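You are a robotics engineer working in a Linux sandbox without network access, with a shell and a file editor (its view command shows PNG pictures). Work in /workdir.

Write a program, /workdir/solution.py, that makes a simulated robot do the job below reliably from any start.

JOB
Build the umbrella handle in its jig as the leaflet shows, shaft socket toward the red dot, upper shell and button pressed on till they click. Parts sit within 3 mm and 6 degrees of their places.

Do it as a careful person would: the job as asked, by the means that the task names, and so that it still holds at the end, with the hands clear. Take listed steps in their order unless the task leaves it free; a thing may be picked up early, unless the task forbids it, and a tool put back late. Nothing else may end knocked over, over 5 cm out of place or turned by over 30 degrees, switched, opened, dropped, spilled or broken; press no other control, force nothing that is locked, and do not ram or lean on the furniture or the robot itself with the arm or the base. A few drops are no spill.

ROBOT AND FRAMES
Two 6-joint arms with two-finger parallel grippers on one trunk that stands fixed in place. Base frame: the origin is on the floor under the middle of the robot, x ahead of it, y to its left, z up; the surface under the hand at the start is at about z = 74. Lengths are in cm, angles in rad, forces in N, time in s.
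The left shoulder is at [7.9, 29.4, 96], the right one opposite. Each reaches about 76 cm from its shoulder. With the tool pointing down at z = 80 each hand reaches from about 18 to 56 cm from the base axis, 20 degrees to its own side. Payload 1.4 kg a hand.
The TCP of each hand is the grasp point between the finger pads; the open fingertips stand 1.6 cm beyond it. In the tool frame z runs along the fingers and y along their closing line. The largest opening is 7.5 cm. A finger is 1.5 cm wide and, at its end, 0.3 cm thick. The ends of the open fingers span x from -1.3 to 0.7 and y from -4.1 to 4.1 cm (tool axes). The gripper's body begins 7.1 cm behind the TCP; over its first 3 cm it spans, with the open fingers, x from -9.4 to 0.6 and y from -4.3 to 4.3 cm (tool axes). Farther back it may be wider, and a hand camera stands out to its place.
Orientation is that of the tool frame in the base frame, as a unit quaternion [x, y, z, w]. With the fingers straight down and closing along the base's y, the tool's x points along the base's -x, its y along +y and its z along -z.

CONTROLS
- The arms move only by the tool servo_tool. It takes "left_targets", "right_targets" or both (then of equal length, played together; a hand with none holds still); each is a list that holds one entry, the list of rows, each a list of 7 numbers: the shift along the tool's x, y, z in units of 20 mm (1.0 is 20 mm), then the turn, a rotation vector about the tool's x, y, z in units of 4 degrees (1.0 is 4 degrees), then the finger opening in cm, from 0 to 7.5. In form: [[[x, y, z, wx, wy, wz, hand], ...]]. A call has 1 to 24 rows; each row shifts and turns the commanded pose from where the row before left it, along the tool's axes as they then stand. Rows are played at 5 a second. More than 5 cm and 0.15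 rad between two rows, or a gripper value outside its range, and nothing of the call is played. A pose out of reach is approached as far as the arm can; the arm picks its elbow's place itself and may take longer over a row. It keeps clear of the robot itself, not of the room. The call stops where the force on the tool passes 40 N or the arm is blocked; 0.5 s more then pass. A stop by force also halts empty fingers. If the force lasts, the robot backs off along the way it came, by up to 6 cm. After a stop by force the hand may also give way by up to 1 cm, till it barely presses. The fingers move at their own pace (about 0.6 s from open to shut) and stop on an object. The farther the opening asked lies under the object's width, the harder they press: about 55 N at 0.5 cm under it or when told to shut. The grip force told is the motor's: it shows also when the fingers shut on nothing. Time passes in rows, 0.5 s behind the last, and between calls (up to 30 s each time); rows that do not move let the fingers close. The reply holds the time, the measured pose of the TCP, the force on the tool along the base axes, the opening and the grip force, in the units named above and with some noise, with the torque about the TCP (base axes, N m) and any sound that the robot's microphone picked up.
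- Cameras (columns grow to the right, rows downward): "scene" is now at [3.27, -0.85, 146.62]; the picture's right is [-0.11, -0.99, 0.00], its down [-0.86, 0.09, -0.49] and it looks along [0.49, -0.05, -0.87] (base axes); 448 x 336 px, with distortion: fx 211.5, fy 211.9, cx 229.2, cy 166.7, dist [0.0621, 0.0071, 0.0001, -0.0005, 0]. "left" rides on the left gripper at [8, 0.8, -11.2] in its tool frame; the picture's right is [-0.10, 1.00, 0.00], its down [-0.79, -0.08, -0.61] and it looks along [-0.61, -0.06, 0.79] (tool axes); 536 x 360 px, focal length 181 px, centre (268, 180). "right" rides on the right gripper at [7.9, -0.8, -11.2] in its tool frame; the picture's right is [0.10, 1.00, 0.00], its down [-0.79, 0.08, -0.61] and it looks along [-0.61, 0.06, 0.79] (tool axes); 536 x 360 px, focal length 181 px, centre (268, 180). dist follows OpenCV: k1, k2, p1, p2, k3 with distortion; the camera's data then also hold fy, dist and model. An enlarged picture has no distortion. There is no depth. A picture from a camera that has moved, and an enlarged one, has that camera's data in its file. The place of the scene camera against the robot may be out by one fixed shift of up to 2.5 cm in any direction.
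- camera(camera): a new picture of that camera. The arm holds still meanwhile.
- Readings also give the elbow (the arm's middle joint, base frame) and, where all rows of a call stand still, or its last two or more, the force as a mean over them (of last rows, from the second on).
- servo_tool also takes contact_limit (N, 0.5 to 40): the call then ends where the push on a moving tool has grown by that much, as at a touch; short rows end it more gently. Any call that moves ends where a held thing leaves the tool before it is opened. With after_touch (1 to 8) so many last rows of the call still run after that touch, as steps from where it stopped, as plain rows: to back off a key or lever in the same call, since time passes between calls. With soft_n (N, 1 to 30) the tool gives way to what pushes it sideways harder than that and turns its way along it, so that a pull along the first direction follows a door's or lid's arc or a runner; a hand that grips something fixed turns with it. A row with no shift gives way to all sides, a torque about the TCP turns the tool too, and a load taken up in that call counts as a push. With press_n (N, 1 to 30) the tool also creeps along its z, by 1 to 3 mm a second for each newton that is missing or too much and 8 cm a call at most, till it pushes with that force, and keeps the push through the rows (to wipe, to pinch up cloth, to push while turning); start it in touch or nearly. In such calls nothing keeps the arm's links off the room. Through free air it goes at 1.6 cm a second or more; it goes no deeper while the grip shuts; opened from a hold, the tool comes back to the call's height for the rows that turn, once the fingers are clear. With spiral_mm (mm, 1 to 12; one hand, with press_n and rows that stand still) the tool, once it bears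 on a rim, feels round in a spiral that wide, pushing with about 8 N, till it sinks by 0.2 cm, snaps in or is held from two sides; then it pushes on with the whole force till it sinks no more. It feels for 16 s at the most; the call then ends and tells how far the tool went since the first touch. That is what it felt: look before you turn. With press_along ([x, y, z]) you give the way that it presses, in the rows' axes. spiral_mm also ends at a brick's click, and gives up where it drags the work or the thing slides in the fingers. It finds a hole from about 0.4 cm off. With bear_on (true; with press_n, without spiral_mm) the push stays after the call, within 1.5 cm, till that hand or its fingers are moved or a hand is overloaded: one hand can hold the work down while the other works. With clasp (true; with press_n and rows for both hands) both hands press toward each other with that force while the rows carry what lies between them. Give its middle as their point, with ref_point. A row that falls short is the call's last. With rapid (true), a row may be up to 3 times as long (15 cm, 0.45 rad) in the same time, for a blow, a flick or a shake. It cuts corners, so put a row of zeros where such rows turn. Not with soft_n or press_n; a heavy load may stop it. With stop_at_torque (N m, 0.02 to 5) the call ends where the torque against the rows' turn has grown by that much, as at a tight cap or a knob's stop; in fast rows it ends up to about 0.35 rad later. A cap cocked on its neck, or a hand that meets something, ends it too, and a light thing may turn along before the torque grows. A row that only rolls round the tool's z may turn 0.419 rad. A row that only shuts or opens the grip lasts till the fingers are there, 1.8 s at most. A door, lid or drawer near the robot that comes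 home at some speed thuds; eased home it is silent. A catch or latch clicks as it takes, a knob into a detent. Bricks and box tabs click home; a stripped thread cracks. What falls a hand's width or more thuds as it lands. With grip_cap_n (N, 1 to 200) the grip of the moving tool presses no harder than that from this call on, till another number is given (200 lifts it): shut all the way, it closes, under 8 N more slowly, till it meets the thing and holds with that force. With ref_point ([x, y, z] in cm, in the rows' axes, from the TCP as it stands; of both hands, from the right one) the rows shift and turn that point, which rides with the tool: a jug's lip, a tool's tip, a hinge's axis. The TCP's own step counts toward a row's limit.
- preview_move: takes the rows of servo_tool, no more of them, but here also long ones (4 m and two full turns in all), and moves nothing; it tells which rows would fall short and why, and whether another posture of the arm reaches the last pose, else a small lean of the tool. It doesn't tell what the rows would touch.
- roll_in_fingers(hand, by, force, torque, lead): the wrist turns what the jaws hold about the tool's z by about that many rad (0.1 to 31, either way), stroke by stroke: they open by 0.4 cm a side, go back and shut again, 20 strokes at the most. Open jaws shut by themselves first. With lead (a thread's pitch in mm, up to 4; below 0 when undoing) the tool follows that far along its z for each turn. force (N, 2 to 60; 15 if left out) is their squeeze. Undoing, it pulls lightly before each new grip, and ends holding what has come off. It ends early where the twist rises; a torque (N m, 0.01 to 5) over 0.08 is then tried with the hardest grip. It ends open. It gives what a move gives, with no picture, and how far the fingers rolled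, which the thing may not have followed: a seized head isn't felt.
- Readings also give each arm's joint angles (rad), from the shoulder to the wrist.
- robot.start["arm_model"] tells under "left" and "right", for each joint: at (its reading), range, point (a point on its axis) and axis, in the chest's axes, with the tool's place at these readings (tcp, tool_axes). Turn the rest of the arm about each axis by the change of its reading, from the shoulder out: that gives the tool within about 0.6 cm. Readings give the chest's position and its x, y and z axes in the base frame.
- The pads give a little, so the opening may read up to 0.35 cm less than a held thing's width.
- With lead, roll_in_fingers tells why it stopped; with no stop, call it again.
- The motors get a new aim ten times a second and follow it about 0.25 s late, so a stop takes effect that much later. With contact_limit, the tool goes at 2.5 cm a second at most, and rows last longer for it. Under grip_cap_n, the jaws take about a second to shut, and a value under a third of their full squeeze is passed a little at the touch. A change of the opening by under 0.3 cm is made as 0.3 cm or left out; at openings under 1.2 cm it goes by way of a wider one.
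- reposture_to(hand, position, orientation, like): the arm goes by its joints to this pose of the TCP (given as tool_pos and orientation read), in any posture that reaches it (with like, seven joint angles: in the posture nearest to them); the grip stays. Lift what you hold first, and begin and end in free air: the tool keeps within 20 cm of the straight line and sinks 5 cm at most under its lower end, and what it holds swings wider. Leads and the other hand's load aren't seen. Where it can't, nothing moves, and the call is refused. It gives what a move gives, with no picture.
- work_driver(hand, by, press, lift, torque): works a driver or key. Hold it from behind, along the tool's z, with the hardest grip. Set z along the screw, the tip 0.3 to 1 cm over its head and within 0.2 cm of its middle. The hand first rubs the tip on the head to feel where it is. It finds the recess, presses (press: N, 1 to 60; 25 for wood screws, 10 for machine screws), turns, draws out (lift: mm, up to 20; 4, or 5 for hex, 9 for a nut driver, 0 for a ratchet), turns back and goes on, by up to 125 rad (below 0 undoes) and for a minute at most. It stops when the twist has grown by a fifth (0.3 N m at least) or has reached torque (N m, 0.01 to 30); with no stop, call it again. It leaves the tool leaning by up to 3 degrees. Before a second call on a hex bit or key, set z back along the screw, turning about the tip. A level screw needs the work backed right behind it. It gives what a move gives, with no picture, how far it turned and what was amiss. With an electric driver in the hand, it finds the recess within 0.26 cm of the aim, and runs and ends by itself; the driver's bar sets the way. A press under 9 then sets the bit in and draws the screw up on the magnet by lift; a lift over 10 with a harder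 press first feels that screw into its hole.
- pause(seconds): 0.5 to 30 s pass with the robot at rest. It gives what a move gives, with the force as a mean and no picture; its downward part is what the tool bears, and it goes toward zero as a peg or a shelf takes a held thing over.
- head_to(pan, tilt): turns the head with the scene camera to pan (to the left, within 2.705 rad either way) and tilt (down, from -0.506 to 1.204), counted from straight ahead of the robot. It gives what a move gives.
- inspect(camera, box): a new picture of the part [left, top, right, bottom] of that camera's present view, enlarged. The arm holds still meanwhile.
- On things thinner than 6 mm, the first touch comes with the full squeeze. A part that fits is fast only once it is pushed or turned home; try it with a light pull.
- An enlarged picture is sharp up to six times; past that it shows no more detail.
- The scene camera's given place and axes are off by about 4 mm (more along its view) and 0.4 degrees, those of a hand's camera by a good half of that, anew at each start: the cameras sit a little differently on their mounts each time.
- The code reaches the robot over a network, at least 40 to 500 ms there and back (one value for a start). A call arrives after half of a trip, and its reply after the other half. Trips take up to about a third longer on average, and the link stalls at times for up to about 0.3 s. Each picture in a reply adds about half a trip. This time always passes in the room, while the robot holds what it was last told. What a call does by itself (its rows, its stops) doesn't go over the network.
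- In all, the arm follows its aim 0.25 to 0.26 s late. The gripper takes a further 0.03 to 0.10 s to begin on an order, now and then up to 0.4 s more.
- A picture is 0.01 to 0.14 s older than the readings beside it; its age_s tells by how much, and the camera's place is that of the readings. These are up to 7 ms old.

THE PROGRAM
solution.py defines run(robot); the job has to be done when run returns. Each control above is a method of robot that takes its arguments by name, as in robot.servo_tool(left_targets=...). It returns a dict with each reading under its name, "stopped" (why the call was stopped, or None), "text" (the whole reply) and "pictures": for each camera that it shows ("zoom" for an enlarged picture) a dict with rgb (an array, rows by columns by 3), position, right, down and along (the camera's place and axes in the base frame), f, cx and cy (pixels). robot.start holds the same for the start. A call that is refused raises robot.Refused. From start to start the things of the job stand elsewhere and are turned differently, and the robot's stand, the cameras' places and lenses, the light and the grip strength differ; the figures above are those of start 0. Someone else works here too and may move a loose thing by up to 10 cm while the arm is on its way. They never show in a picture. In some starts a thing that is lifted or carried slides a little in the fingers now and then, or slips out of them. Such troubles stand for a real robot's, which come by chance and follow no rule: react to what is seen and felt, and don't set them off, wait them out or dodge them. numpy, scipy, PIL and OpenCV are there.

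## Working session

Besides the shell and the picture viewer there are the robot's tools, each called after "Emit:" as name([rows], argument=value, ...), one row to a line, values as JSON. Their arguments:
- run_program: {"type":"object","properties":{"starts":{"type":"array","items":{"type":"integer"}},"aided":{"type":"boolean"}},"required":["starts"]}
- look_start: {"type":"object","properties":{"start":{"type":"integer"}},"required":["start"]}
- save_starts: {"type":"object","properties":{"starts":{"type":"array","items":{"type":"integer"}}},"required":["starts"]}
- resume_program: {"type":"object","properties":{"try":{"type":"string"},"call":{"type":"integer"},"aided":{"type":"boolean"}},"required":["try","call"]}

Start 0 reads:
clock: 0.0
left_tool_pos: [33.59, 20.66, 95.92]
left_orientation: [0.0, 1.0, -0.004, 0.0]
left_ft_force: [0.4, 0.6, -0.6]
left_torque: [-0.01, -0.01, -0.02]
left_finger_gap: 7.5
left_gripper_force: 0.1
left_joint angles: [0.281, 0.234, 0.0, 1.646, 1.26, 1.566, 0.281]
left_elbow: [13.79, 27.7, 121.69]
right_tool_pos: [27.09, -44.84, 99.08]
right_orientation: [0.001, 1.0, -0.007, 0.001]
right_ft_force: [-0.1, 0.2, 0.3]
right_torque: [-0.02, -0.01, -0.02]
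right_finger_gap: 7.5
right_gripper_force: 0.0
right_joint angles: [-0.522, 0.079, 0.0, 1.702, 1.353, 1.583, -0.52]
right_elbow: [9.59, -32.0, 122.29]
chest position: [-0.01, -0.01, 95.99]
chest axes: [[1.0, 0.0004, 0.0], [-0.0004, 1.0, 0.0], [0.0, 0.0, 1.0]]
head pan, tilt: [-0.108, 1.054]
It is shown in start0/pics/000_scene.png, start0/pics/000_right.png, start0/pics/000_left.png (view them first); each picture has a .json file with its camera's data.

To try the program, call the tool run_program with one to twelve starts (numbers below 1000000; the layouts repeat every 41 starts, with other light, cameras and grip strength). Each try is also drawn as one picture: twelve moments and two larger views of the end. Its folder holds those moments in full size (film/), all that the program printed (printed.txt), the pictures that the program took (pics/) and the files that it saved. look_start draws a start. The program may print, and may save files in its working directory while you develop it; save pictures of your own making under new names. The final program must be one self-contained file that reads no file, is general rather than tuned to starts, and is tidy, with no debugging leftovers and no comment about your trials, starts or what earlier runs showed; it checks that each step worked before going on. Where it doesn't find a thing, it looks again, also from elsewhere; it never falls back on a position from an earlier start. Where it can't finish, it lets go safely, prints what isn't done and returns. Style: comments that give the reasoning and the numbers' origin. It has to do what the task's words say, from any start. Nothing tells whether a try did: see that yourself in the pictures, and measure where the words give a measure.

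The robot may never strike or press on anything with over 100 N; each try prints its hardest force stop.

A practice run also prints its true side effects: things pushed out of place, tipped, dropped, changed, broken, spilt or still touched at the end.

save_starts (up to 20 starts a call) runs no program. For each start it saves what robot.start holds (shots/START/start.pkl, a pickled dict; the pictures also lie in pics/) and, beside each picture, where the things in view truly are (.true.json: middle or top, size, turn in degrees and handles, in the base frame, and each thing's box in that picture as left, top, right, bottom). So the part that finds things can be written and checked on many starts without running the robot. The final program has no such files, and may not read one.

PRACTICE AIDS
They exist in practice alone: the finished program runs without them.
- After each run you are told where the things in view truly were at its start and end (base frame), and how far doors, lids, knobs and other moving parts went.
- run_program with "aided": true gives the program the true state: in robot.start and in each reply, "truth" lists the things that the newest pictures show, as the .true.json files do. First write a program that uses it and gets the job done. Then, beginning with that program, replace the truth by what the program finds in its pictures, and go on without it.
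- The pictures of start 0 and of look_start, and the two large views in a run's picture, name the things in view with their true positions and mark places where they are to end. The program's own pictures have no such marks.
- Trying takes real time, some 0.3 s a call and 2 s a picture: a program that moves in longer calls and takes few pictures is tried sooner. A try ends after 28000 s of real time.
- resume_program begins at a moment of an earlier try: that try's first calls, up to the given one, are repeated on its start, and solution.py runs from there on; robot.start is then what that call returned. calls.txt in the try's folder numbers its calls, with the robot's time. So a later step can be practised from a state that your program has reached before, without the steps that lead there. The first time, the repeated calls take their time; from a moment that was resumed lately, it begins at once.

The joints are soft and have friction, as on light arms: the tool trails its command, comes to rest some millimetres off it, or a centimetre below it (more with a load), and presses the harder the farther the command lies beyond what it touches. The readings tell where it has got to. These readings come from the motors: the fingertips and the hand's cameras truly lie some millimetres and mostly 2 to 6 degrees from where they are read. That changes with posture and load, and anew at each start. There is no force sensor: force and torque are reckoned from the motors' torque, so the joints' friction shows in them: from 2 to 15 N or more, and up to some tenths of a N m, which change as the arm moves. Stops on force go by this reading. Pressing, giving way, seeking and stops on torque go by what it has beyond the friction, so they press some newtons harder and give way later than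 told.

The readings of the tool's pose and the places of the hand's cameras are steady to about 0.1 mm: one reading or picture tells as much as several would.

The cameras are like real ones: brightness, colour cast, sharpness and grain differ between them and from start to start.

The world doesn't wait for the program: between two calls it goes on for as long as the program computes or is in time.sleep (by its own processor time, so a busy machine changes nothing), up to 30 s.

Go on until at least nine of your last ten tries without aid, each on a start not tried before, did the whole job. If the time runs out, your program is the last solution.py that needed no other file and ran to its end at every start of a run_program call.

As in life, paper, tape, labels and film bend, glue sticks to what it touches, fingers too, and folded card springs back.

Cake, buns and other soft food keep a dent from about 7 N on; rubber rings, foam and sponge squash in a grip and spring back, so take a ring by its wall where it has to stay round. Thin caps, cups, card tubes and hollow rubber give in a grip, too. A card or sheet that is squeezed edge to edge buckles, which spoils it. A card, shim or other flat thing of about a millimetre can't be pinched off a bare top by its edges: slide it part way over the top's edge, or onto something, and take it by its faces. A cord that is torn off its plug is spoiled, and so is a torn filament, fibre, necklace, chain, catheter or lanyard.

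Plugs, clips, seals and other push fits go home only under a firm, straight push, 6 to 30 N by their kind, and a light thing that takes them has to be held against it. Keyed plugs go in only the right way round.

```bash
cd /workdir && ls -laR . | head -50 && cat start0/pics/*.json; nproc; free -g; python -V; pip list 2>/dev/null | head -80
```

```text
.:
total 16
drwxr-xr-x  4 agent agent 4096 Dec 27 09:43 .
drwxr-xr-x 22 root  root  4096 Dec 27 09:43 ..
drwxr-xr-x  2 agent agent 4096 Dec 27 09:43 pics
drwxr-xr-x  3 agent agent 4096 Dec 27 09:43 start0

./pics:
total 8
drwxr-xr-x 2 agent agent 4096 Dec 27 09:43 .
drwxr-xr-x 4 agent agent 4096 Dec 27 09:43 ..

./start0:
total 12
drwxr-xr-x 3 agent agent 4096 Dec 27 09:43 .
drwxr-xr-x 4 agent agent 4096 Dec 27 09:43 ..
drwxr-xr-x 2 agent agent 4096 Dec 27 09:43 pics

./start0/pics:
total 804
drwxr-xr-x 2 agent agent   4096 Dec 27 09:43 .
drwxr-xr-x 3 agent agent   4096 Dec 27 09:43 ..
-rw-r--r-- 1 agent agent    197 Jan  1  1970 000_left.json
-rw-r--r-- 1 agent agent 298420 Jan  1  1970 000_left.png
-rw-r--r-- 1 agent agent    198 Jan  1  1970 000_right.json
-rw-r--r-- 1 agent agent 272087 Jan  1  1970 000_right.png
-rw-r--r-- 1 agent agent    274 Jan  1  1970 000_scene.json
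-rw-r--r-- 1 agent agent 227972 Jan  1  1970 000_scene.png
{"position": [25.57, 21.62, 107.08], "right": [0.0973, 0.9953, -0.0048], "down": [0.7866, -0.0739, 0.613], "along": [0.6098, -0.0634, -0.7901], "f": 180.8, "cx": 268.0, "cy": 180.0, "age_s": 0.037}{"position": [19.21, -45.43, 110.13], "right": [-0.0961, 0.9953, -0.0141], "down": [0.7857, 0.0846, 0.6127], "along": [0.6111, 0.0478, -0.7901], "f": 180.8, "cx": 268.0, "cy": 180.0, "age_s": 0.024}{"position": [3.27, -0.85, 146.62], "right": [-0.1077, -0.9942, 0.0], "down": [-0.8648, 0.0937, -0.4933], "along": [0.4904, -0.0531, -0.8699], "f": 211.5, "cx": 229.2, "cy": 166.7, "fy": 211.9, "dist": [0.0621, 0.0071, 0.0001, -0.0005, 0], "model": "radial", "age_s": 0.045}2
               total        used        free      shared  buff/cache   available
Mem:               3           0           3           0           0           3
Swap:              0           0           0
Python 3.13.15
```

View /workdir/start0/pics/000_scene.png

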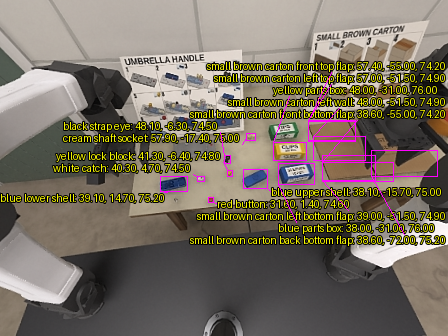

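View /workdir/start0/pics/000_right.png

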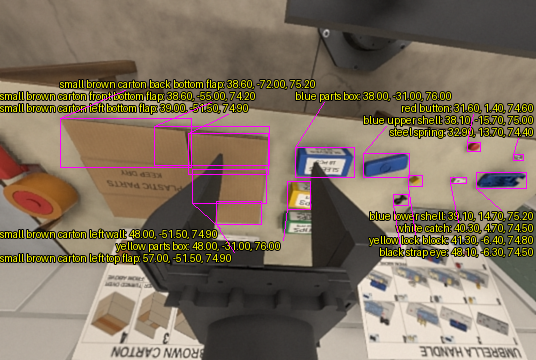

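View /workdir/start0/pics/000_left.png

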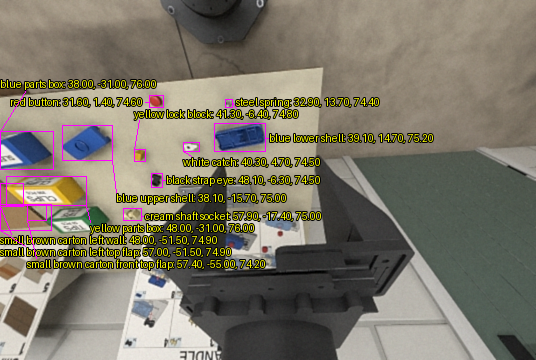

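Emit:
save_starts(starts=[0,1,2,3,4,5,6,7,8,9,10,11,12,13,14,15,16,17,18,19])

```text
shots/0: start.pkl, pics/000_scene.true.json, pics/000_right.true.json, pics/000_left.true.json
shots/1: start.pkl, pics/000_scene.true.json, pics/000_right.true.json, pics/000_left.true.json
shots/2: start.pkl, pics/000_scene.true.json, pics/000_right.true.json, pics/000_left.true.json
shots/3: start.pkl, pics/000_scene.true.json, pics/000_right.true.json, pics/000_left.true.json
shots/4: start.pkl, pics/000_scene.true.json, pics/000_right.true.json, pics/000_left.true.json
shots/5: start.pkl, pics/000_scene.true.json, pics/000_right.true.json, pics/000_left.true.json
shots/6: start.pkl, pics/000_scene.true.json, pics/000_right.true.json, pics/000_left.true.json
shots/7: start.pkl, pics/000_scene.true.json, pics/000_right.true.json, pics/000_left.true.json
shots/8: start.pkl, pics/000_scene.true.json, pics/000_right.true.json, pics/000_left.true.json
shots/9: start.pkl, pics/000_scene.true.json, pics/000_right.true.json, pics/000_left.true.json
shots/10: start.pkl, pics/000_scene.true.json, pics/000_right.true.json, pics/000_left.true.json
shots/11: start.pkl, pics/000_scene.true.json, pics/000_right.true.json, pics/000_left.true.json
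shots/12: start.pkl, pics/000_scene.true.json, pics/000_right.true.json, pics/000_left.true.json
shots/13: start.pkl, pics/000_scene.true.json, pics/000_right.true.json, pics/000_left.true.json
shots/14: start.pkl, pics/000_scene.true.json, pics/000_right.true.json, pics/000_left.true.json
shots/15: start.pkl, pics/000_scene.true.json, pics/000_right.true.json, pics/000_left.true.json
shots/16: start.pkl, pics/000_scene.true.json, pics/000_right.true.json, pics/000_left.true.json
shots/17: start.pkl, pics/000_scene.true.json, pics/000_right.true.json, pics/000_left.true.json
shots/18: start.pkl, pics/000_scene.true.json, pics/000_right.true.json, pics/000_left.true.json
shots/19: start.pkl, pics/000_scene.true.json, pics/000_right.true.json, pics/000_left.true.json
```

```bash
cd /workdir && python -c "
import numpy, scipy, cv2, PIL
print(numpy.__version__, scipy.__version__, cv2.__version__, PIL.__version__)"; python -c "import matplotlib; print(matplotlib.__version__)"; python -c "import torch"; python -c "import sklearn"; python -c "import skimage"; which gcc g++ cc
```

```text
2.3.5 1.16.1 4.12.0 12.3.0Traceback (most recent call last):
  File "<string>", line 1, in <module>
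    import matplotlib; print(matplotlib.__version__)
    ^^^^^^^^^^^^^^^^^
ModuleNotFoundError: No module named 'matplotlib'
Traceback (most recent call last):
  File "<string>", line 1, in <module>
    import torch
ModuleNotFoundError: No module named 'torch'
Traceback (most recent call last):
  File "<string>", line 1, in <module>
    import sklearn
ModuleNotFoundError: No module named 'sklearn'
Traceback (most recent call last):
  File "<string>", line 1, in <module>
    import skimage
ModuleNotFoundError: No module named 'skimage'
which: no gcc in (/usr/local/sbin:/usr/local/bin:/usr/sbin:/usr/bin:/sbin:/bin)
which: no g++ in (/usr/local/sbin:/usr/local/bin:/usr/sbin:/usr/bin:/sbin:/bin)
which: no cc in (/usr/local/sbin:/usr/local/bin:/usr/sbin:/usr/bin:/sbin:/bin)
```

```bash
cd /workdir && ls -R shots/0; cat shots/0/pics/000_scene.true.json; echo; python -c "
import pickle
d=pickle.load(open('shots/0/start.pkl','rb'))
for k,v in d.items():
    if k!='pictures': print(k, ':', v)
for k,v in d['pictures'].items(): print(k, {a:(b if a!='rgb' else b.shape) for a,b in v.items()})
"
```

```text
shots/0:
pics
start.pkl

shots/0/pics:
000_left.json
000_left.png
000_left.true.json
000_right.json
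000_right.png
000_right.true.json
000_scene.json
000_scene.png
000_scene.true.json
{"time_s": 0.0, "things": [{"name": "blue lower shell", "centre": [39.1, 14.7, 75.2], "size": [9.2, 3.8, 2.4], "yaw": -83.0, "tilt": 0, "foot_top_z": [74.0, 76.4], "box": [160, 176, 187, 191]}, {"name": "cream shaft socket", "centre": [57.9, -17.4, 75.0], "size": [3.4, 2.0, 2.0], "yaw": -81.0, "tilt": 0, "foot_top_z": [74.0, 76.0], "box": [246, 133, 255, 140]}, {"name": "steel spring", "centre": [32.9, 13.7, 74.4], "size": [1.1, 1.1, 0.9], "yaw": 82.0, "tilt": 0, "foot_top_z": [74.0, 74.9]}, {"name": "white catch", "centre": [40.3, 4.7, 74.5], "size": [2.6, 1.4, 1.0], "yaw": 95.0, "tilt": 0, "foot_top_z": [74.0, 75.0], "box": [197, 176, 204, 181]}, {"name": "yellow lock block", "centre": [41.3, -6.4, 74.8], "size": [1.2, 1.8, 1.7], "yaw": -122.0, "tilt": 0, "foot_top_z": [74.0, 75.7], "box": [227, 170, 232, 176]}, {"name": "black strap eye", "centre": [48.1, -6.3, 74.5], "size": [3.2, 1.8, 1.0], "yaw": 150.0, "tilt": 0, "foot_top_z": [74.0, 75.0], "box": [224, 155, 230, 163]}, {"name": "blue upper shell", "centre": [38.1, -15.7, 75.0], "size": [9.2, 3.8, 2.0], "yaw": 112.0, "tilt": 0, "foot_top_z": [74.0, 76.0], "box": [243, 169, 267, 188]}, {"name": "red button", "centre": [31.6, 1.4, 74.6], "size": [1.8, 1.8, 1.2], "yaw": -105.0, "tilt": 0, "foot_top_z": [74.0, 75.2], "box": [208, 197, 213, 202]}, {"name": "small brown carton left bottom flap", "centre": [39.0, -51.5, 74.9], "handles": [[35.6, -54.2, 75.0]], "moves": "turns", "axis": [0.0, -1.0, 0.03], "pivot": [43.3, -51.5, 74.9], "now": 0.0, "shut_open": [90.0, 0.0], "box": [322, 155, 375, 180]}, {"name": "blue parts box", "centre": [38.0, -31.0, 76.0], "size": [11.0, 5.2, 4.0], "yaw": -86.0, "tilt": 0, "foot_top_z": [74.0, 78.0], "box":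 [278, 163, 314, 184]}, {"name": "small brown carton front bottom flap", "centre": [38.6, -55.0, 74.2], "handles": [[35.2, -51.1, 74.2]], "moves": "turns", "axis": [0.0, 1.0, 0.0], "pivot": [43.0, -55.0, 74.2], "now": 0.0, "shut_open": [90.0, 0.0], "box": [322, 162, 393, 181]}, {"name": "small brown carton left wall", "centre": [48.0, -51.5, 74.9], "moves": "turns", "axis": [-1.0, 0.0, 0.0], "pivot": [48.0, -60.0, 75.0], "now": 2.0, "shut_open": [90.0, 0.0], "box": [313, 136, 365, 160]}, {"name": "yellow parts box", "centre": [48.0, -31.0, 76.0], "size": [11.0, 5.2, 4.0], "yaw": -93.0, "tilt": 0, "foot_top_z": [74.0, 78.0], "box": [273, 142, 306, 160]}, {"name": "small brown carton back bottom flap", "centre": [38.6, -72.0, 75.2], "handles": [[35.2, -75.9, 75.2]], "moves": "turns", "axis": [0.0, -1.0, 0.0], "pivot": [43.0, -72.0, 75.2], "now": 0.0, "shut_open": [90.0, 0.0], "box": [371, 150, 437, 176]}, {"name": "small brown carton left top flap", "centre": [57.0, -51.5, 74.9], "handles": [[60.5, -51.5, 74.9]], "moves": "turns", "axis": [0.0, 1.0, -0.03], "pivot": [52.7, -51.5, 74.9], "now": 0.0, "shut_open": [90.0, 0.0], "box": [308, 120, 355, 140]}, {"name": "small brown carton front top flap", "centre": [57.4, -55.0, 74.2], "handles": [[60.9, -55.0, 74.2]], "moves": "turns", "axis": [0.0, -1.0, 0.0], "pivot": [53.1, -55.0, 74.2], "now": 0.0, "shut_open": [90.0, 0.0], "box": [308, 121, 355, 141]}]}
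stopped : None
text : clock: 0.0
left_tool_pos: [33.59, 20.66, 95.92]
left_orientation: [0.0, 1.0, -0.004, 0.0]
left_ft_force: [0.4, 0.6, -0.6]
left_torque: [-0.01, -0.01, -0.02]
left_finger_gap: 7.5
left_gripper_force: 0.1
left_joint angles: [0.281, 0.234, 0.0, 1.646, 1.26, 1.566, 0.281]
left_elbow: [13.79, 27.7, 121.69]
right_tool_pos: [27.09, -44.84, 99.08]
right_orientation: [0.001, 1.0, -0.007, 0.001]
right_ft_force: [-0.1, 0.2, 0.3]
right_torque: [-0.02, -0.01, -0.02]
right_finger_gap: 7.5
right_gripper_force: 0.0
right_joint angles: [-0.522, 0.079, 0.0, 1.702, 1.353, 1.583, -0.52]
right_elbow: [9.59, -32.0, 122.29]
chest position: [-0.01, -0.01, 95.99]
chest axes: [[1.0, 0.0004, 0.0], [-0.0004, 1.0, 0.0], [0.0, 0.0, 1.0]]
head pan, tilt: [-0.108, 1.054]
clock : 0.0
left_tool_pos : [33.59, 20.66, 95.92]
left_orientation : [0.0, 1.0, -0.004, 0.0]
left_ft_force : [0.4, 0.6, -0.6]
left_torque : [-0.01, -0.01, -0.02]
left_finger_gap : 7.5
left_gripper_force : 0.1
left_joint angles : [0.281, 0.234, 0.0, 1.646, 1.26, 1.566, 0.281]
left_elbow : [13.79, 27.7, 121.69]
right_tool_pos : [27.09, -44.84, 99.08]
right_orientation : [0.001, 1.0, -0.007, 0.001]
right_ft_force : [-0.1, 0.2, 0.3]
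right_torque : [-0.02, -0.01, -0.02]
right_finger_gap : 7.5
right_gripper_force : 0.0
right_joint angles : [-0.522, 0.079, 0.0, 1.702, 1.353, 1.583, -0.52]
right_elbow : [9.59, -32.0, 122.29]
chest position : [-0.01, -0.01, 95.99]
chest axes : [[1.0, 0.0004, 0.0], [-0.0004, 1.0, 0.0], [0.0, 0.0, 1.0]]
head pan, tilt : [-0.108, 1.054]
arm_model : {'left': {'at': [0.28135, 0.2337, 0.0, 1.64602, 1.2596, 1.56504, 0.28152], 'range': [[-2.58309, 3.01942], [-1.53589, 2.05949], [0.0, 0.0], [0.03491, 3.05433], [-1.53589, 1.53589], [0.03491, 3.10669], [-2.05949, 2.05949]], 'point': [[6.0, 30.0, -4.09], [7.92, 29.44, 0.0], [7.92, 29.44, 0.0], [13.8, 27.74, 25.68], [37.97, 20.76, 23.95], [41.78, 19.66, 16.56], [37.99, 20.73, 13.02]], 'axis': [[0.0, 0.0, -1.0], [0.2777, 0.9607, 0.0], [0.0, 0.0, 0.0], [0.2777, 0.9607, 0.0], [0.2777, 0.9607, 0.0], [0.9607, -0.2777, 0.0022], [-0.0006, 0.0062, 1.0]], 'slides': [False, False, False, False, False, False, False], 'tcp': [33.6, 20.65, -0.09], 'tool_axes': [[-1.0, -0.0001, -0.0006], [-0.0001, 1.0, -0.0062], [0.0006, -0.0062, -1.0]]}, 'right': {'at': [-0.52133, 0.07906, 0.0, 1.70117, 1.35246, 1.58266, -0.52011], 'range': [[-2.58309, 3.01942], [-1.53589, 2.05949], [0.0, 0.0], [0.03491, 3.05433], [-1.53589, 1.53589], [0.03491, 3.10669], [-2.05949, 2.05949]], 'point': [[6.0, -30.0, -4.09], [7.74, -30.99, 0.0], [7.74, -30.99, 0.0], [9.54, -32.03, 26.32], [31.41, -44.59, 27.09], [34.89, -46.59, 19.73], [31.47, -44.68, 16.17]], 'axis': [[0.0, 0.0, 1.0], [0.498, 0.8672, 0.0], [0.0, 0.0, 0.0], [0.498, 0.8672, 0.0], [0.498, 0.8672, 0.0], [-0.8671, 0.498, -0.009], [0.0019, -0.0147, -0.9999]], 'slides': [False, False, False, False, False, False, False], 'tcp': [27.09, -44.86, 3.06], 'tool_axes': [[-1.0, 0.0013, -0.002], [0.0014, 0.9999, -0.0147], [0.0019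, -0.0147, -0.9999]]}}
scene {'position': array([  3.27,  -0.85, 146.62]), 'right': array([-0.1077, -0.9942,  0.    ]), 'down': array([-0.8648,  0.0937, -0.4933]), 'along': array([ 0.4904, -0.0531, -0.8699]), 'f': 211.5, 'cx': 229.2, 'cy': 166.7, 'fy': 211.9, 'dist': array([ 0.0621,  0.0071,  0.0001, -0.0005,  0.    ]), 'model': 'radial', 'age_s': 0.045, 'rgb': (336, 448, 3)}
right {'position': array([ 19.21, -45.43, 110.13]), 'right': array([-0.0961,  0.9953, -0.0141]), 'down': array([0.7857, 0.0846, 0.6127]), 'along': array([ 0.6111,  0.0478, -0.7901]), 'f': 180.8, 'cx': 268.0, 'cy': 180.0, 'age_s': 0.024, 'rgb': (360, 536, 3)}
left {'position': array([ 25.57,  21.62, 107.08]), 'right': array([ 0.0973,  0.9953, -0.0048]), 'down': array([ 0.7866, -0.0739,  0.613 ]), 'along': array([ 0.6098, -0.0634, -0.7901]), 'f': 180.8, 'cx': 268.0, 'cy': 180.0, 'age_s': 0.037, 'rgb': (360, 536, 3)}
```

```bash
cd /workdir && mkdir -p tmp && python -c "
import cv2, numpy as np
im=cv2.imread('shots/0/pics/000_scene.png'); cv2.imwrite('tmp/a.png', cv2.resize(im,None,fx=3,fy=3,interpolation=cv2.INTER_CUBIC))
im=cv2.imread('shots/0/pics/000_left.png'); cv2.imwrite('tmp/b.png', cv2.resize(im,None,fx=2.5,fy=2.5,interpolation=cv2.INTER_CUBIC))
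"
python - <<'E'
import json,pickle
for s in range(20):
    T={}
    for c in ['scene','left','right']:
        for t in json.load(open(f'/workdir/shots/{s}/pics/000_{c}.true.json'))['things']:
            T[t['name']]=t
    d=pickle.load(open(f'/workdir/shots/{s}/start.pkl','rb'))
    print(s, d['left_tool_pos'], d['right_tool_pos'], d['head pan, tilt'])
    print('   ', '; '.join(f"{n.split()[-2][:3]}{n.split()[-1][:4]} {t['centre']} {t['yaw']:.0f} {t['tilt']}" for n,t in T.items() if 'carton' not in n and 'yaw' in t and 'box' not in n))
E
```

```text
0 [33.59, 20.66, 95.92] [27.09, -44.84, 99.08] [-0.108, 1.054]
    lowshel [39.1, 14.7, 75.2] -83 0; shasock [57.9, -17.4, 75.0] -81 0; stespri [32.9, 13.7, 74.4] 82 0; whicatc [40.3, 4.7, 74.5] 95 0; locbloc [41.3, -6.4, 74.8] -122 0; streye [48.1, -6.3, 74.5] 150 0; uppshel [38.1, -15.7, 75.0] 112 0; redbutt [31.6, 1.4, 74.6] -105 0
1 [26.78, 5.23, 98.88] [35.11, -24.14, 95.88] [-0.075, 1.04]Traceback (most recent call last):
  File "<stdin>", line 9, in <module>
  File "<stdin>", line 9, in <genexpr>
IndexError: list index out of range
```

View /workdir/tmp/a.png

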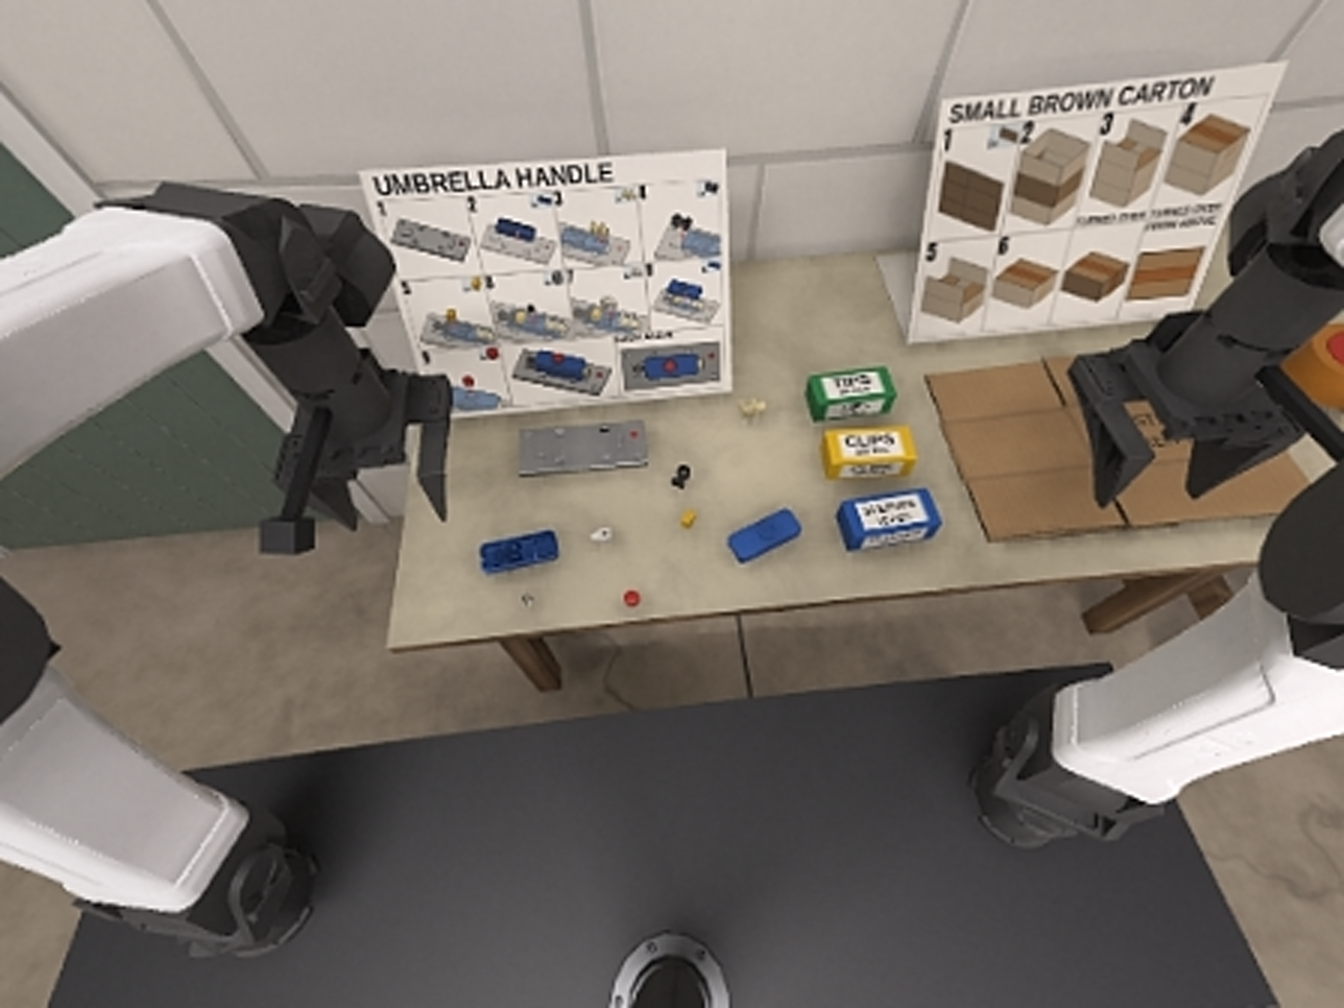

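View /workdir/tmp/b.png

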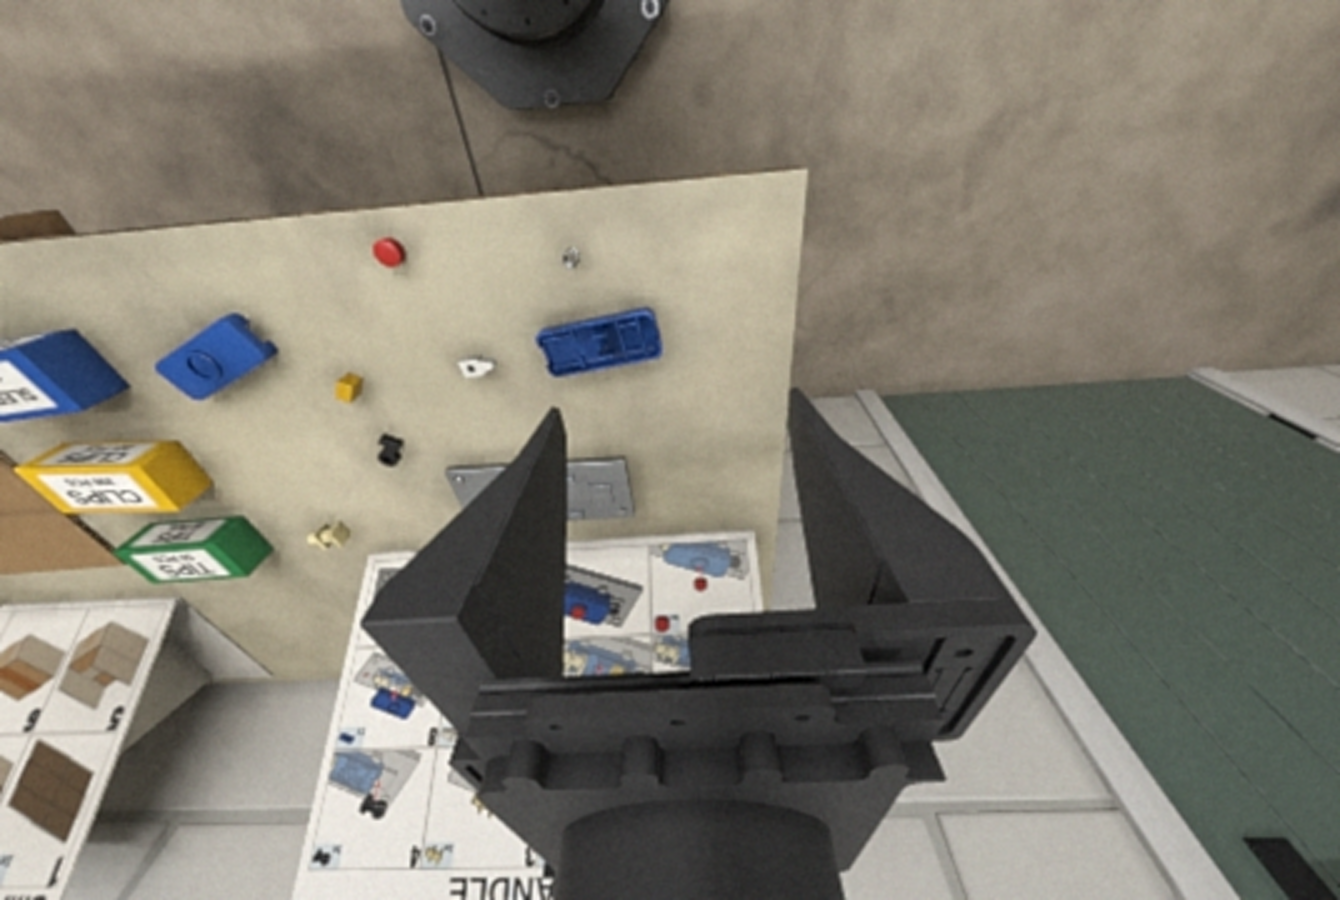

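Emit:
save_starts(starts=[20,21,22,23,24,25,26,27,28,29,30,31,32,33,34,35,36,37,38,39])

```text
shots/20: start.pkl, pics/000_scene.true.json, pics/000_right.true.json, pics/000_left.true.json
shots/21: start.pkl, pics/000_scene.true.json, pics/000_right.true.json, pics/000_left.true.json
shots/22: start.pkl, pics/000_scene.true.json, pics/000_right.true.json, pics/000_left.true.json
shots/23: start.pkl, pics/000_scene.true.json, pics/000_right.true.json, pics/000_left.true.json
shots/24: start.pkl, pics/000_scene.true.json, pics/000_right.true.json, pics/000_left.true.json
shots/25: start.pkl, pics/000_scene.true.json, pics/000_right.true.json, pics/000_left.true.json
shots/26: start.pkl, pics/000_scene.true.json, pics/000_right.true.json, pics/000_left.true.json
shots/27: start.pkl, pics/000_scene.true.json, pics/000_right.true.json, pics/000_left.true.json
shots/28: start.pkl, pics/000_scene.true.json, pics/000_right.true.json, pics/000_left.true.json
shots/29: start.pkl, pics/000_scene.true.json, pics/000_right.true.json, pics/000_left.true.json
shots/30: start.pkl, pics/000_scene.true.json, pics/000_right.true.json, pics/000_left.true.json
shots/31: start.pkl, pics/000_scene.true.json, pics/000_right.true.json, pics/000_left.true.json
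shots/32: start.pkl, pics/000_scene.true.json, pics/000_right.true.json, pics/000_left.true.json
shots/33: start.pkl, pics/000_scene.true.json, pics/000_right.true.json, pics/000_left.true.json
shots/34: start.pkl, pics/000_scene.true.json, pics/000_right.true.json, pics/000_left.true.json
shots/35: start.pkl, pics/000_scene.true.json, pics/000_right.true.json, pics/000_left.true.json
shots/36: start.pkl, pics/000_scene.true.json, pics/000_right.true.json, pics/000_left.true.json
shots/37: start.pkl, pics/000_scene.true.json, pics/000_right.true.json, pics/000_left.true.json
shots/38: start.pkl, pics/000_scene.true.json, pics/000_right.true.json, pics/000_left.true.json
shots/39: start.pkl, pics/000_scene.true.json, pics/000_right.true.json, pics/000_left.true.json
```

```bash
cd /workdir && python - <<'E'
import json,pickle, cv2, numpy as np
names=set()
for s in range(20):
    T={}
    for c in ['scene','left','right']:
        for t in json.load(open(f'/workdir/shots/{s}/pics/000_{c}.true.json'))['things']:
            T[t['name']]=t
    d=pickle.load(open(f'/workdir/shots/{s}/start.pkl','rb'))
    print(s, d['left_tool_pos'], d['right_tool_pos'], d['head pan, tilt'])
    keys=['lower shell','upper shell','socket','spring','catch','lock block','strap eye','button']
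    print('   ', '; '.join(f"{n} {t['centre'][:2]} {t['yaw']:.0f}" for k in keys for n,t in T.items() if k in n))
    names|={(n,tuple(t.get('size',[]))) for n,t in T.items()}
for n in sorted(names): print(n)
ims=[cv2.imread(f'shots/{s}/pics/000_scene.png') for s in range(12)]
cv2.imwrite('tmp/a.png', np.vstack([np.hstack(ims[i*4:i*4+4]) for i in range(3)]))
E
```

```text
0 [33.59, 20.66, 95.92] [27.09, -44.84, 99.08] [-0.108, 1.054]
    blue lower shell [39.1, 14.7] -83; blue upper shell [38.1, -15.7] 112; cream shaft socket [57.9, -17.4] -81; steel spring [32.9, 13.7] 82; white catch [40.3, 4.7] 95; yellow lock block [41.3, -6.4] -122; black strap eye [48.1, -6.3] 150; red button [31.6, 1.4] -105
1 [26.78, 5.23, 98.88] [35.11, -24.14, 95.88] [-0.075, 1.04]
    blue lower shell [39.1, -4.7] 174; blue upper shell [54.1, -21.6] 130; cream shaft socket [38.0, 8.9] 22; white catch [44.3, -17.9] 17; yellow lock block [52.4, -12.6] -56; black strap eye [31.4, 6.6] 139; red button [66.2, -19.0] 34
2 [31.61, 10.51, 95.92] [28.72, -16.92, 100.74] [-0.01, 1.056]
    blue lower shell [33.1, 6.6] 48; blue upper shell [58.4, -23.3] 138; cream shaft socket [42.5, -4.3] -16; white catch [42.3, 3.4] 40; yellow lock block [50.2, -10.7] -32; black strap eye [40.4, 13.1] 140; red button [54.2, -8.1] 32
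3 [29.67, 15.36, 99.98] [28.48, -42.67, 98.72] [0.124, 1.056]
    blue lower shell [33.1, 6.1] 151; blue upper shell [52.5, -7.5] -88; cream shaft socket [46.1, -0.8] -135; white catch [47.2, -12.8] 72; yellow lock block [35.5, 23.0] 150; black strap eye [44.9, 24.3] 150; red button [64.6, -2.4] 125
4 [25.76, 8.23, 100.61] [28.18, -18.0, 101.79] [-0.428, 1.023]
    blue lower shell [42.7, 8.5] 90; blue upper shell [39.3, -2.7] -62; cream shaft socket [46.9, -10.6] 147; white catch [58.4, -14.0] -139; yellow lock block [46.2, -16.8] -122; black strap eye [47.4, -28.2] 48; red button [40.1, -17.3] 120
5 [26.19, 7.91, 98.73] [34.65, -18.8, 95.87] [0.113, 1.065]
    blue lower shell [27.2, 8.5] 47; blue upper shell [51.4, -7.7] 103; cream shaft socket [42.8, 22.5] 38; white catch [37.3, -6.2] -54; yellow lock block [64.5, 0.9] 29; black strap eye [38.2, 2.3] -40; red button [29.0, 18.2] 170
6 [28.64, 17.35, 101.24] [26.51, -6.36, 95.89] [0.213, 1.143]
    blue lower shell [48.2, 19.2] -168; blue upper shell [34.7, 4.6] -76; cream shaft socket [29.7, 23.6] 55; white catch [21.6, -11.8] 51; yellow lock block [34.0, 13.2] -83; black strap eye [42.5, -8.7] -35; red button [29.4, -5.2] -159
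7 [28.19, 35.69, 98.68] [27.22, 0.78, 98.28] [0.213, 1.11]
    blue lower shell [25.3, 19.4] 138; blue upper shell [49.3, -3.7] 130; cream shaft socket [34.3, 12.0] 7; white catch [32.9, 20.6] 26; yellow lock block [20.1, 17.3] 148; black strap eye [54.4, 2.7] 85; red button [36.9, 4.9] 2
8 [29.56, 15.38, 102.1] [31.75, -9.94, 95.88] [0.223, 1.072]
    blue lower shell [36.1, 19.0] 8; blue upper shell [59.9, -8.9] 156; cream shaft socket [50.6, -11.0] 64; white catch [39.1, 4.0] 87; yellow lock block [29.1, 6.9] 170; black strap eye [42.2, 25.3] -45; red button [52.1, 18.5] -6
9 [32.07, 9.23, 95.92] [29.28, -15.93, 101.4] [0.093, 1.04]
    blue lower shell [42.3, 16.9] -101; blue upper shell [63.2, -12.3] 109; cream shaft socket [57.7, 6.9] 144; steel spring [40.8, -5.5] 44; white catch [49.8, -4.5] -46; yellow lock block [47.6, -16.9] 169; black strap eye [33.8, -4.2] -94; red button [42.8, -2.5] 105
10 [31.11, 24.19, 95.86] [28.46, -42.54, 95.48] [0.37, 1.194]
    blue lower shell [36.6, 19.7] 7; blue upper shell [39.6, 3.7] -159; cream shaft socket [60.3, -12.7] -42; steel spring [42.2, -10.3] 87; white catch [52.3, -3.6] 78; yellow lock block [24.6, 9.2] 42; black strap eye [62.5, 11.1] -176; red button [41.7, 13.4] -54
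11 [28.67, 17.03, 99.01] [30.98, -12.37, 98.3] [-0.042, 1.052]
    blue lower shell [43.1, 18.6] 142; blue upper shell [46.0, -18.1] -146; cream shaft socket [46.9, -9.3] 171; white catch [42.8, 1.1] -8; yellow lock block [30.1, 18.4] 101; black strap eye [35.7, 9.9] 45; red button [30.6, -12.4] -151
12 [35.27, 17.78, 95.89] [35.09, -17.49, 95.89] [0.04, 1.059]
    blue lower shell [45.2, 20.2] -31; blue upper shell [46.6, -9.3] 74; cream shaft socket [30.4, -17.7] -180; steel spring [37.7, -0.6] -110; white catch [38.1, -13.0] -67; yellow lock block [38.9, -20.3] 23; black strap eye [33.3, 8.7] -137; red button [34.7, -7.8] -119
13 [37.12, 24.64, 95.83] [27.91, -43.49, 98.65] [0.11, 1.075]
    blue lower shell [37.6, 5.6] -137; blue upper shell [50.4, 2.7] -22; cream shaft socket [41.5, -3.8] -132; steel spring [30.8, 7.4] 125; white catch [59.9, 6.4] -152; yellow lock block [58.6, -2.3] -161; black strap eye [57.2, -12.0] -149; red button [29.1, 19.5] 120
14 [30.64, 13.23, 95.87] [29.47, -15.69, 100.44] [0.077, 1.077]
    blue lower shell [36.2, 13.9] -11; blue upper shell [53.1, -14.3] -110; cream shaft socket [58.9, 18.3] -103; steel spring [27.5, -12.6] 27; white catch [32.9, 1.6] -77; yellow lock block [51.0, 13.2] 154; black strap eye [38.3, -22.9] -34; red button [45.4, -12.7] 167
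15 [31.17, 24.16, 102.24] [28.46, -42.72, 95.59] [0.339, 1.023]
    blue lower shell [27.4, 6.8] 152; blue upper shell [49.9, -4.9] -37; cream shaft socket [49.5, 17.7] 75; white catch [40.2, -15.5] -60; yellow lock block [32.2, 20.8] -43; black strap eye [39.7, -3.2] -165; red button [30.3, 15.5] -137
16 [33.94, 20.17, 98.19] [28.38, -42.97, 95.77] [0.117, 1.052]
    blue lower shell [40.6, 16.8] -33; blue upper shell [55.0, -16.1] 148; cream shaft socket [41.9, 7.0] 94; steel spring [35.5, 7.7] 143; white catch [38.1, -3.0] 1; yellow lock block [32.5, 18.6] 71; black strap eye [43.9, 0.8] 95; red button [44.1, -3.7] -20
17 [32.58, 22.17, 95.83] [26.76, -5.66, 95.85] [0.361, 1.063]
    blue lower shell [35.3, 20.6] -28; blue upper shell [28.8, 12.5] 106; cream shaft socket [55.7, 9.9] 129; white catch [55.0, 0.3] -105; yellow lock block [70.1, 4.8] -153; black strap eye [39.3, 8.3] -171; red button [46.5, 3.8] 113
18 [33.14, 21.35, 95.85] [27.67, -44.08, 98.67] [0.084, 1.094]
    blue lower shell [41.7, 18.9] 23; blue upper shell [56.0, -11.0] -115; cream shaft socket [38.9, 7.5] 62; steel spring [42.4, 10.1] 127; yellow lock block [24.8, 0.1] 159; black strap eye [37.5, -0.9] -42; red button [51.0, 15.0] 40
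19 [34.01, 19.92, 95.91] [31.64, -10.47, 95.91] [0.066, 1.026]
    blue lower shell [51.9, 20.8] 0; blue upper shell [54.7, -16.1] 74; cream shaft socket [41.3, 23.0] -30; steel spring [36.2, -8.8] -20; white catch [49.6, -8.0] 104; yellow lock block [34.9, 14.5] 50; black strap eye [43.5, -6.0] 40; red button [47.1, 13.5] -89
('black strap eye', (3.2, 1.8, 1.0))
('blue lower shell', (9.2, 3.8, 2.4))
('blue parts box', (11.0, 5.2, 4.0))
('blue upper shell', (9.2, 3.8, 2.0))
('cream shaft socket', (3.4, 2.0, 2.0))
('green parts box', (11.0, 5.2, 4.0))
('leaflet', (42.0, 19.3, 26.5))
('light switch rocker', ())
('red button', (1.8, 1.8, 1.2))
('small brown carton', (24.0, 10.1, 0.4))
('small brown carton back bottom flap', ())
('small brown carton front bottom flap', ())
('small brown carton front top flap', ())
('small brown carton left bottom flap', ())
('small brown carton left top flap', ())
('small brown carton left wall', ())
('steel spring', (1.1, 1.1, 0.9))
('white catch', (2.6, 1.4, 1.0))
('yellow lock block', (1.2, 1.8, 1.7))
('yellow parts box', (11.0, 5.2, 4.0))
```

View /workdir/tmp/a.png

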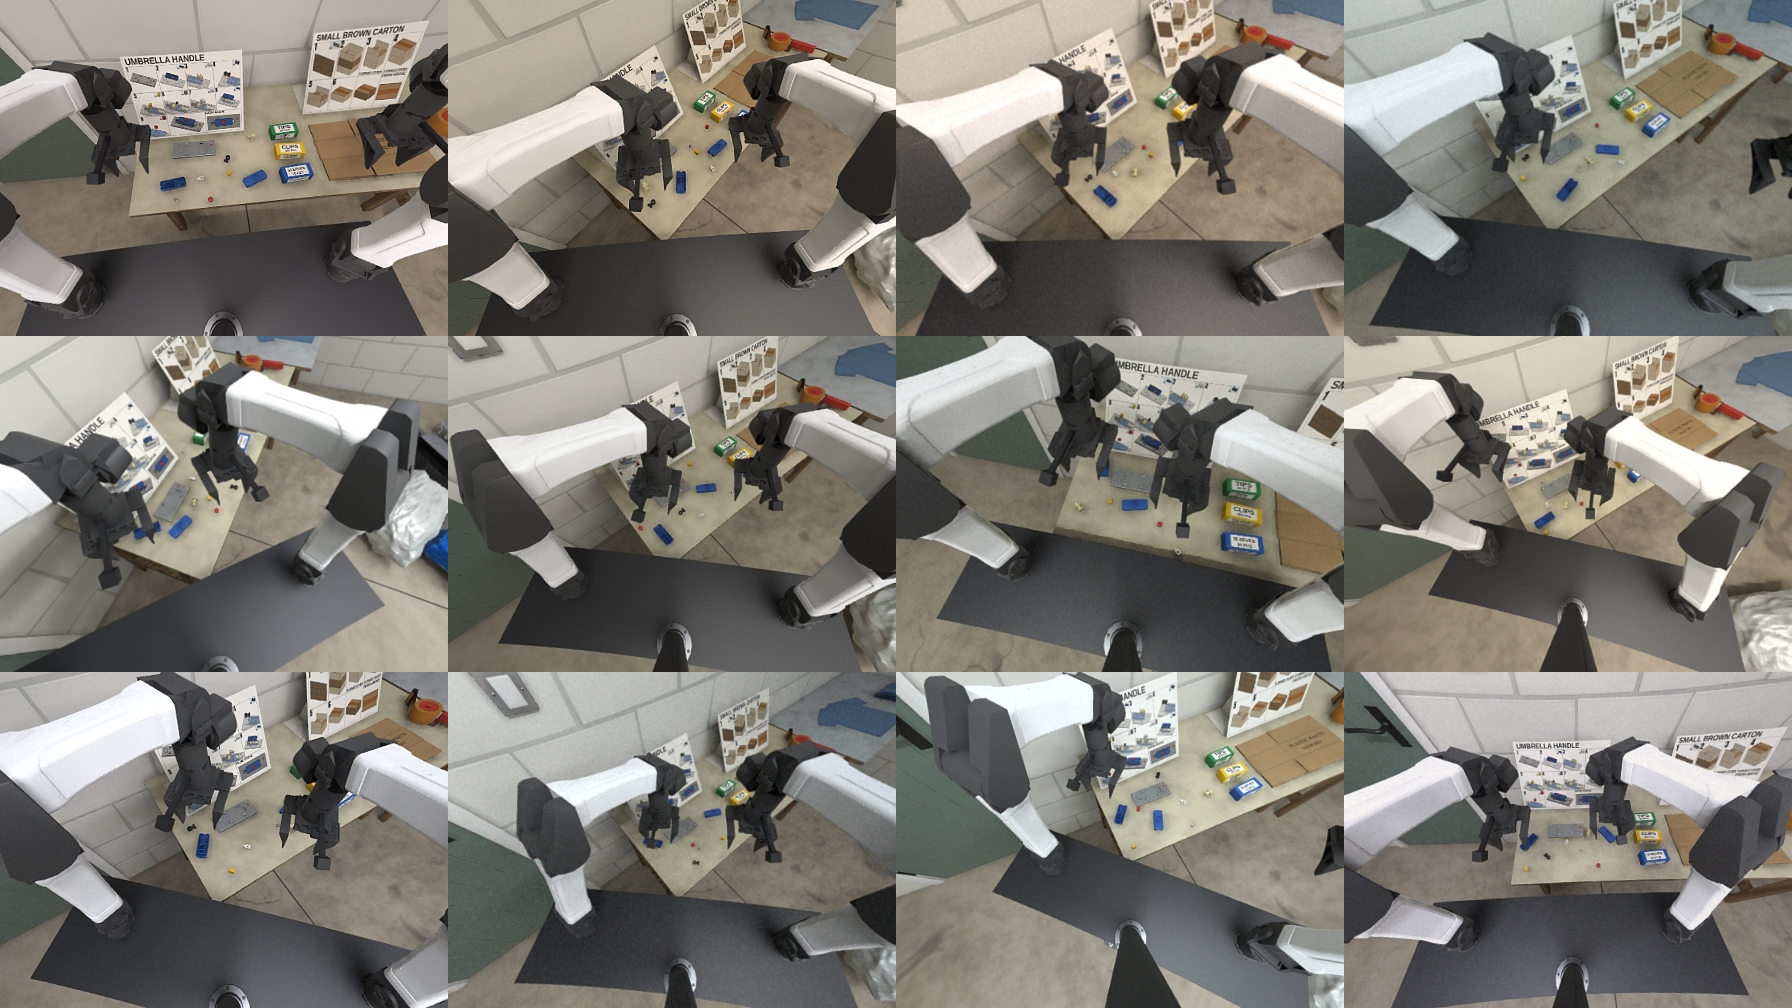

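```bash
cd /workdir && cat > solution.py <<'E'
import numpy as np
def run(robot):
    print([m for m in dir(robot) if not m.startswith('_')])
    r=robot.inspect(camera='scene', box=[120,50,245,140])
    print(r['text']); print({k:(v if k!='rgb' else v.shape) for k,v in r['pictures']['zoom'].items()})
    for box in ([120,55,190,100],[175,55,245,100],[130,85,190,140],[180,85,245,135],[165,130,225,170],[150,165,215,210],[210,125,275,190]):
        r=robot.inspect(camera='scene', box=box)
        print({k:(v if k!='rgb' else v.shape) for k,v in r['pictures']['zoom'].items()})
    r=robot.inspect(camera='left', box=[195,110,285,170])
    print({k:(v if k!='rgb' else v.shape) for k,v in r['pictures']['zoom'].items()})
    r=robot.servo_tool(left_targets=[[[0,0,0,0,0,0,7.5]]])
    print(r['text'], r['pictures'].keys())
    r=robot.preview_move(left_targets=[[[-20,0,0,0,0,0,7.5],[0,0,0,0,0,40,7.5]]])
    print(r)
E
```

```text
(no output)
```

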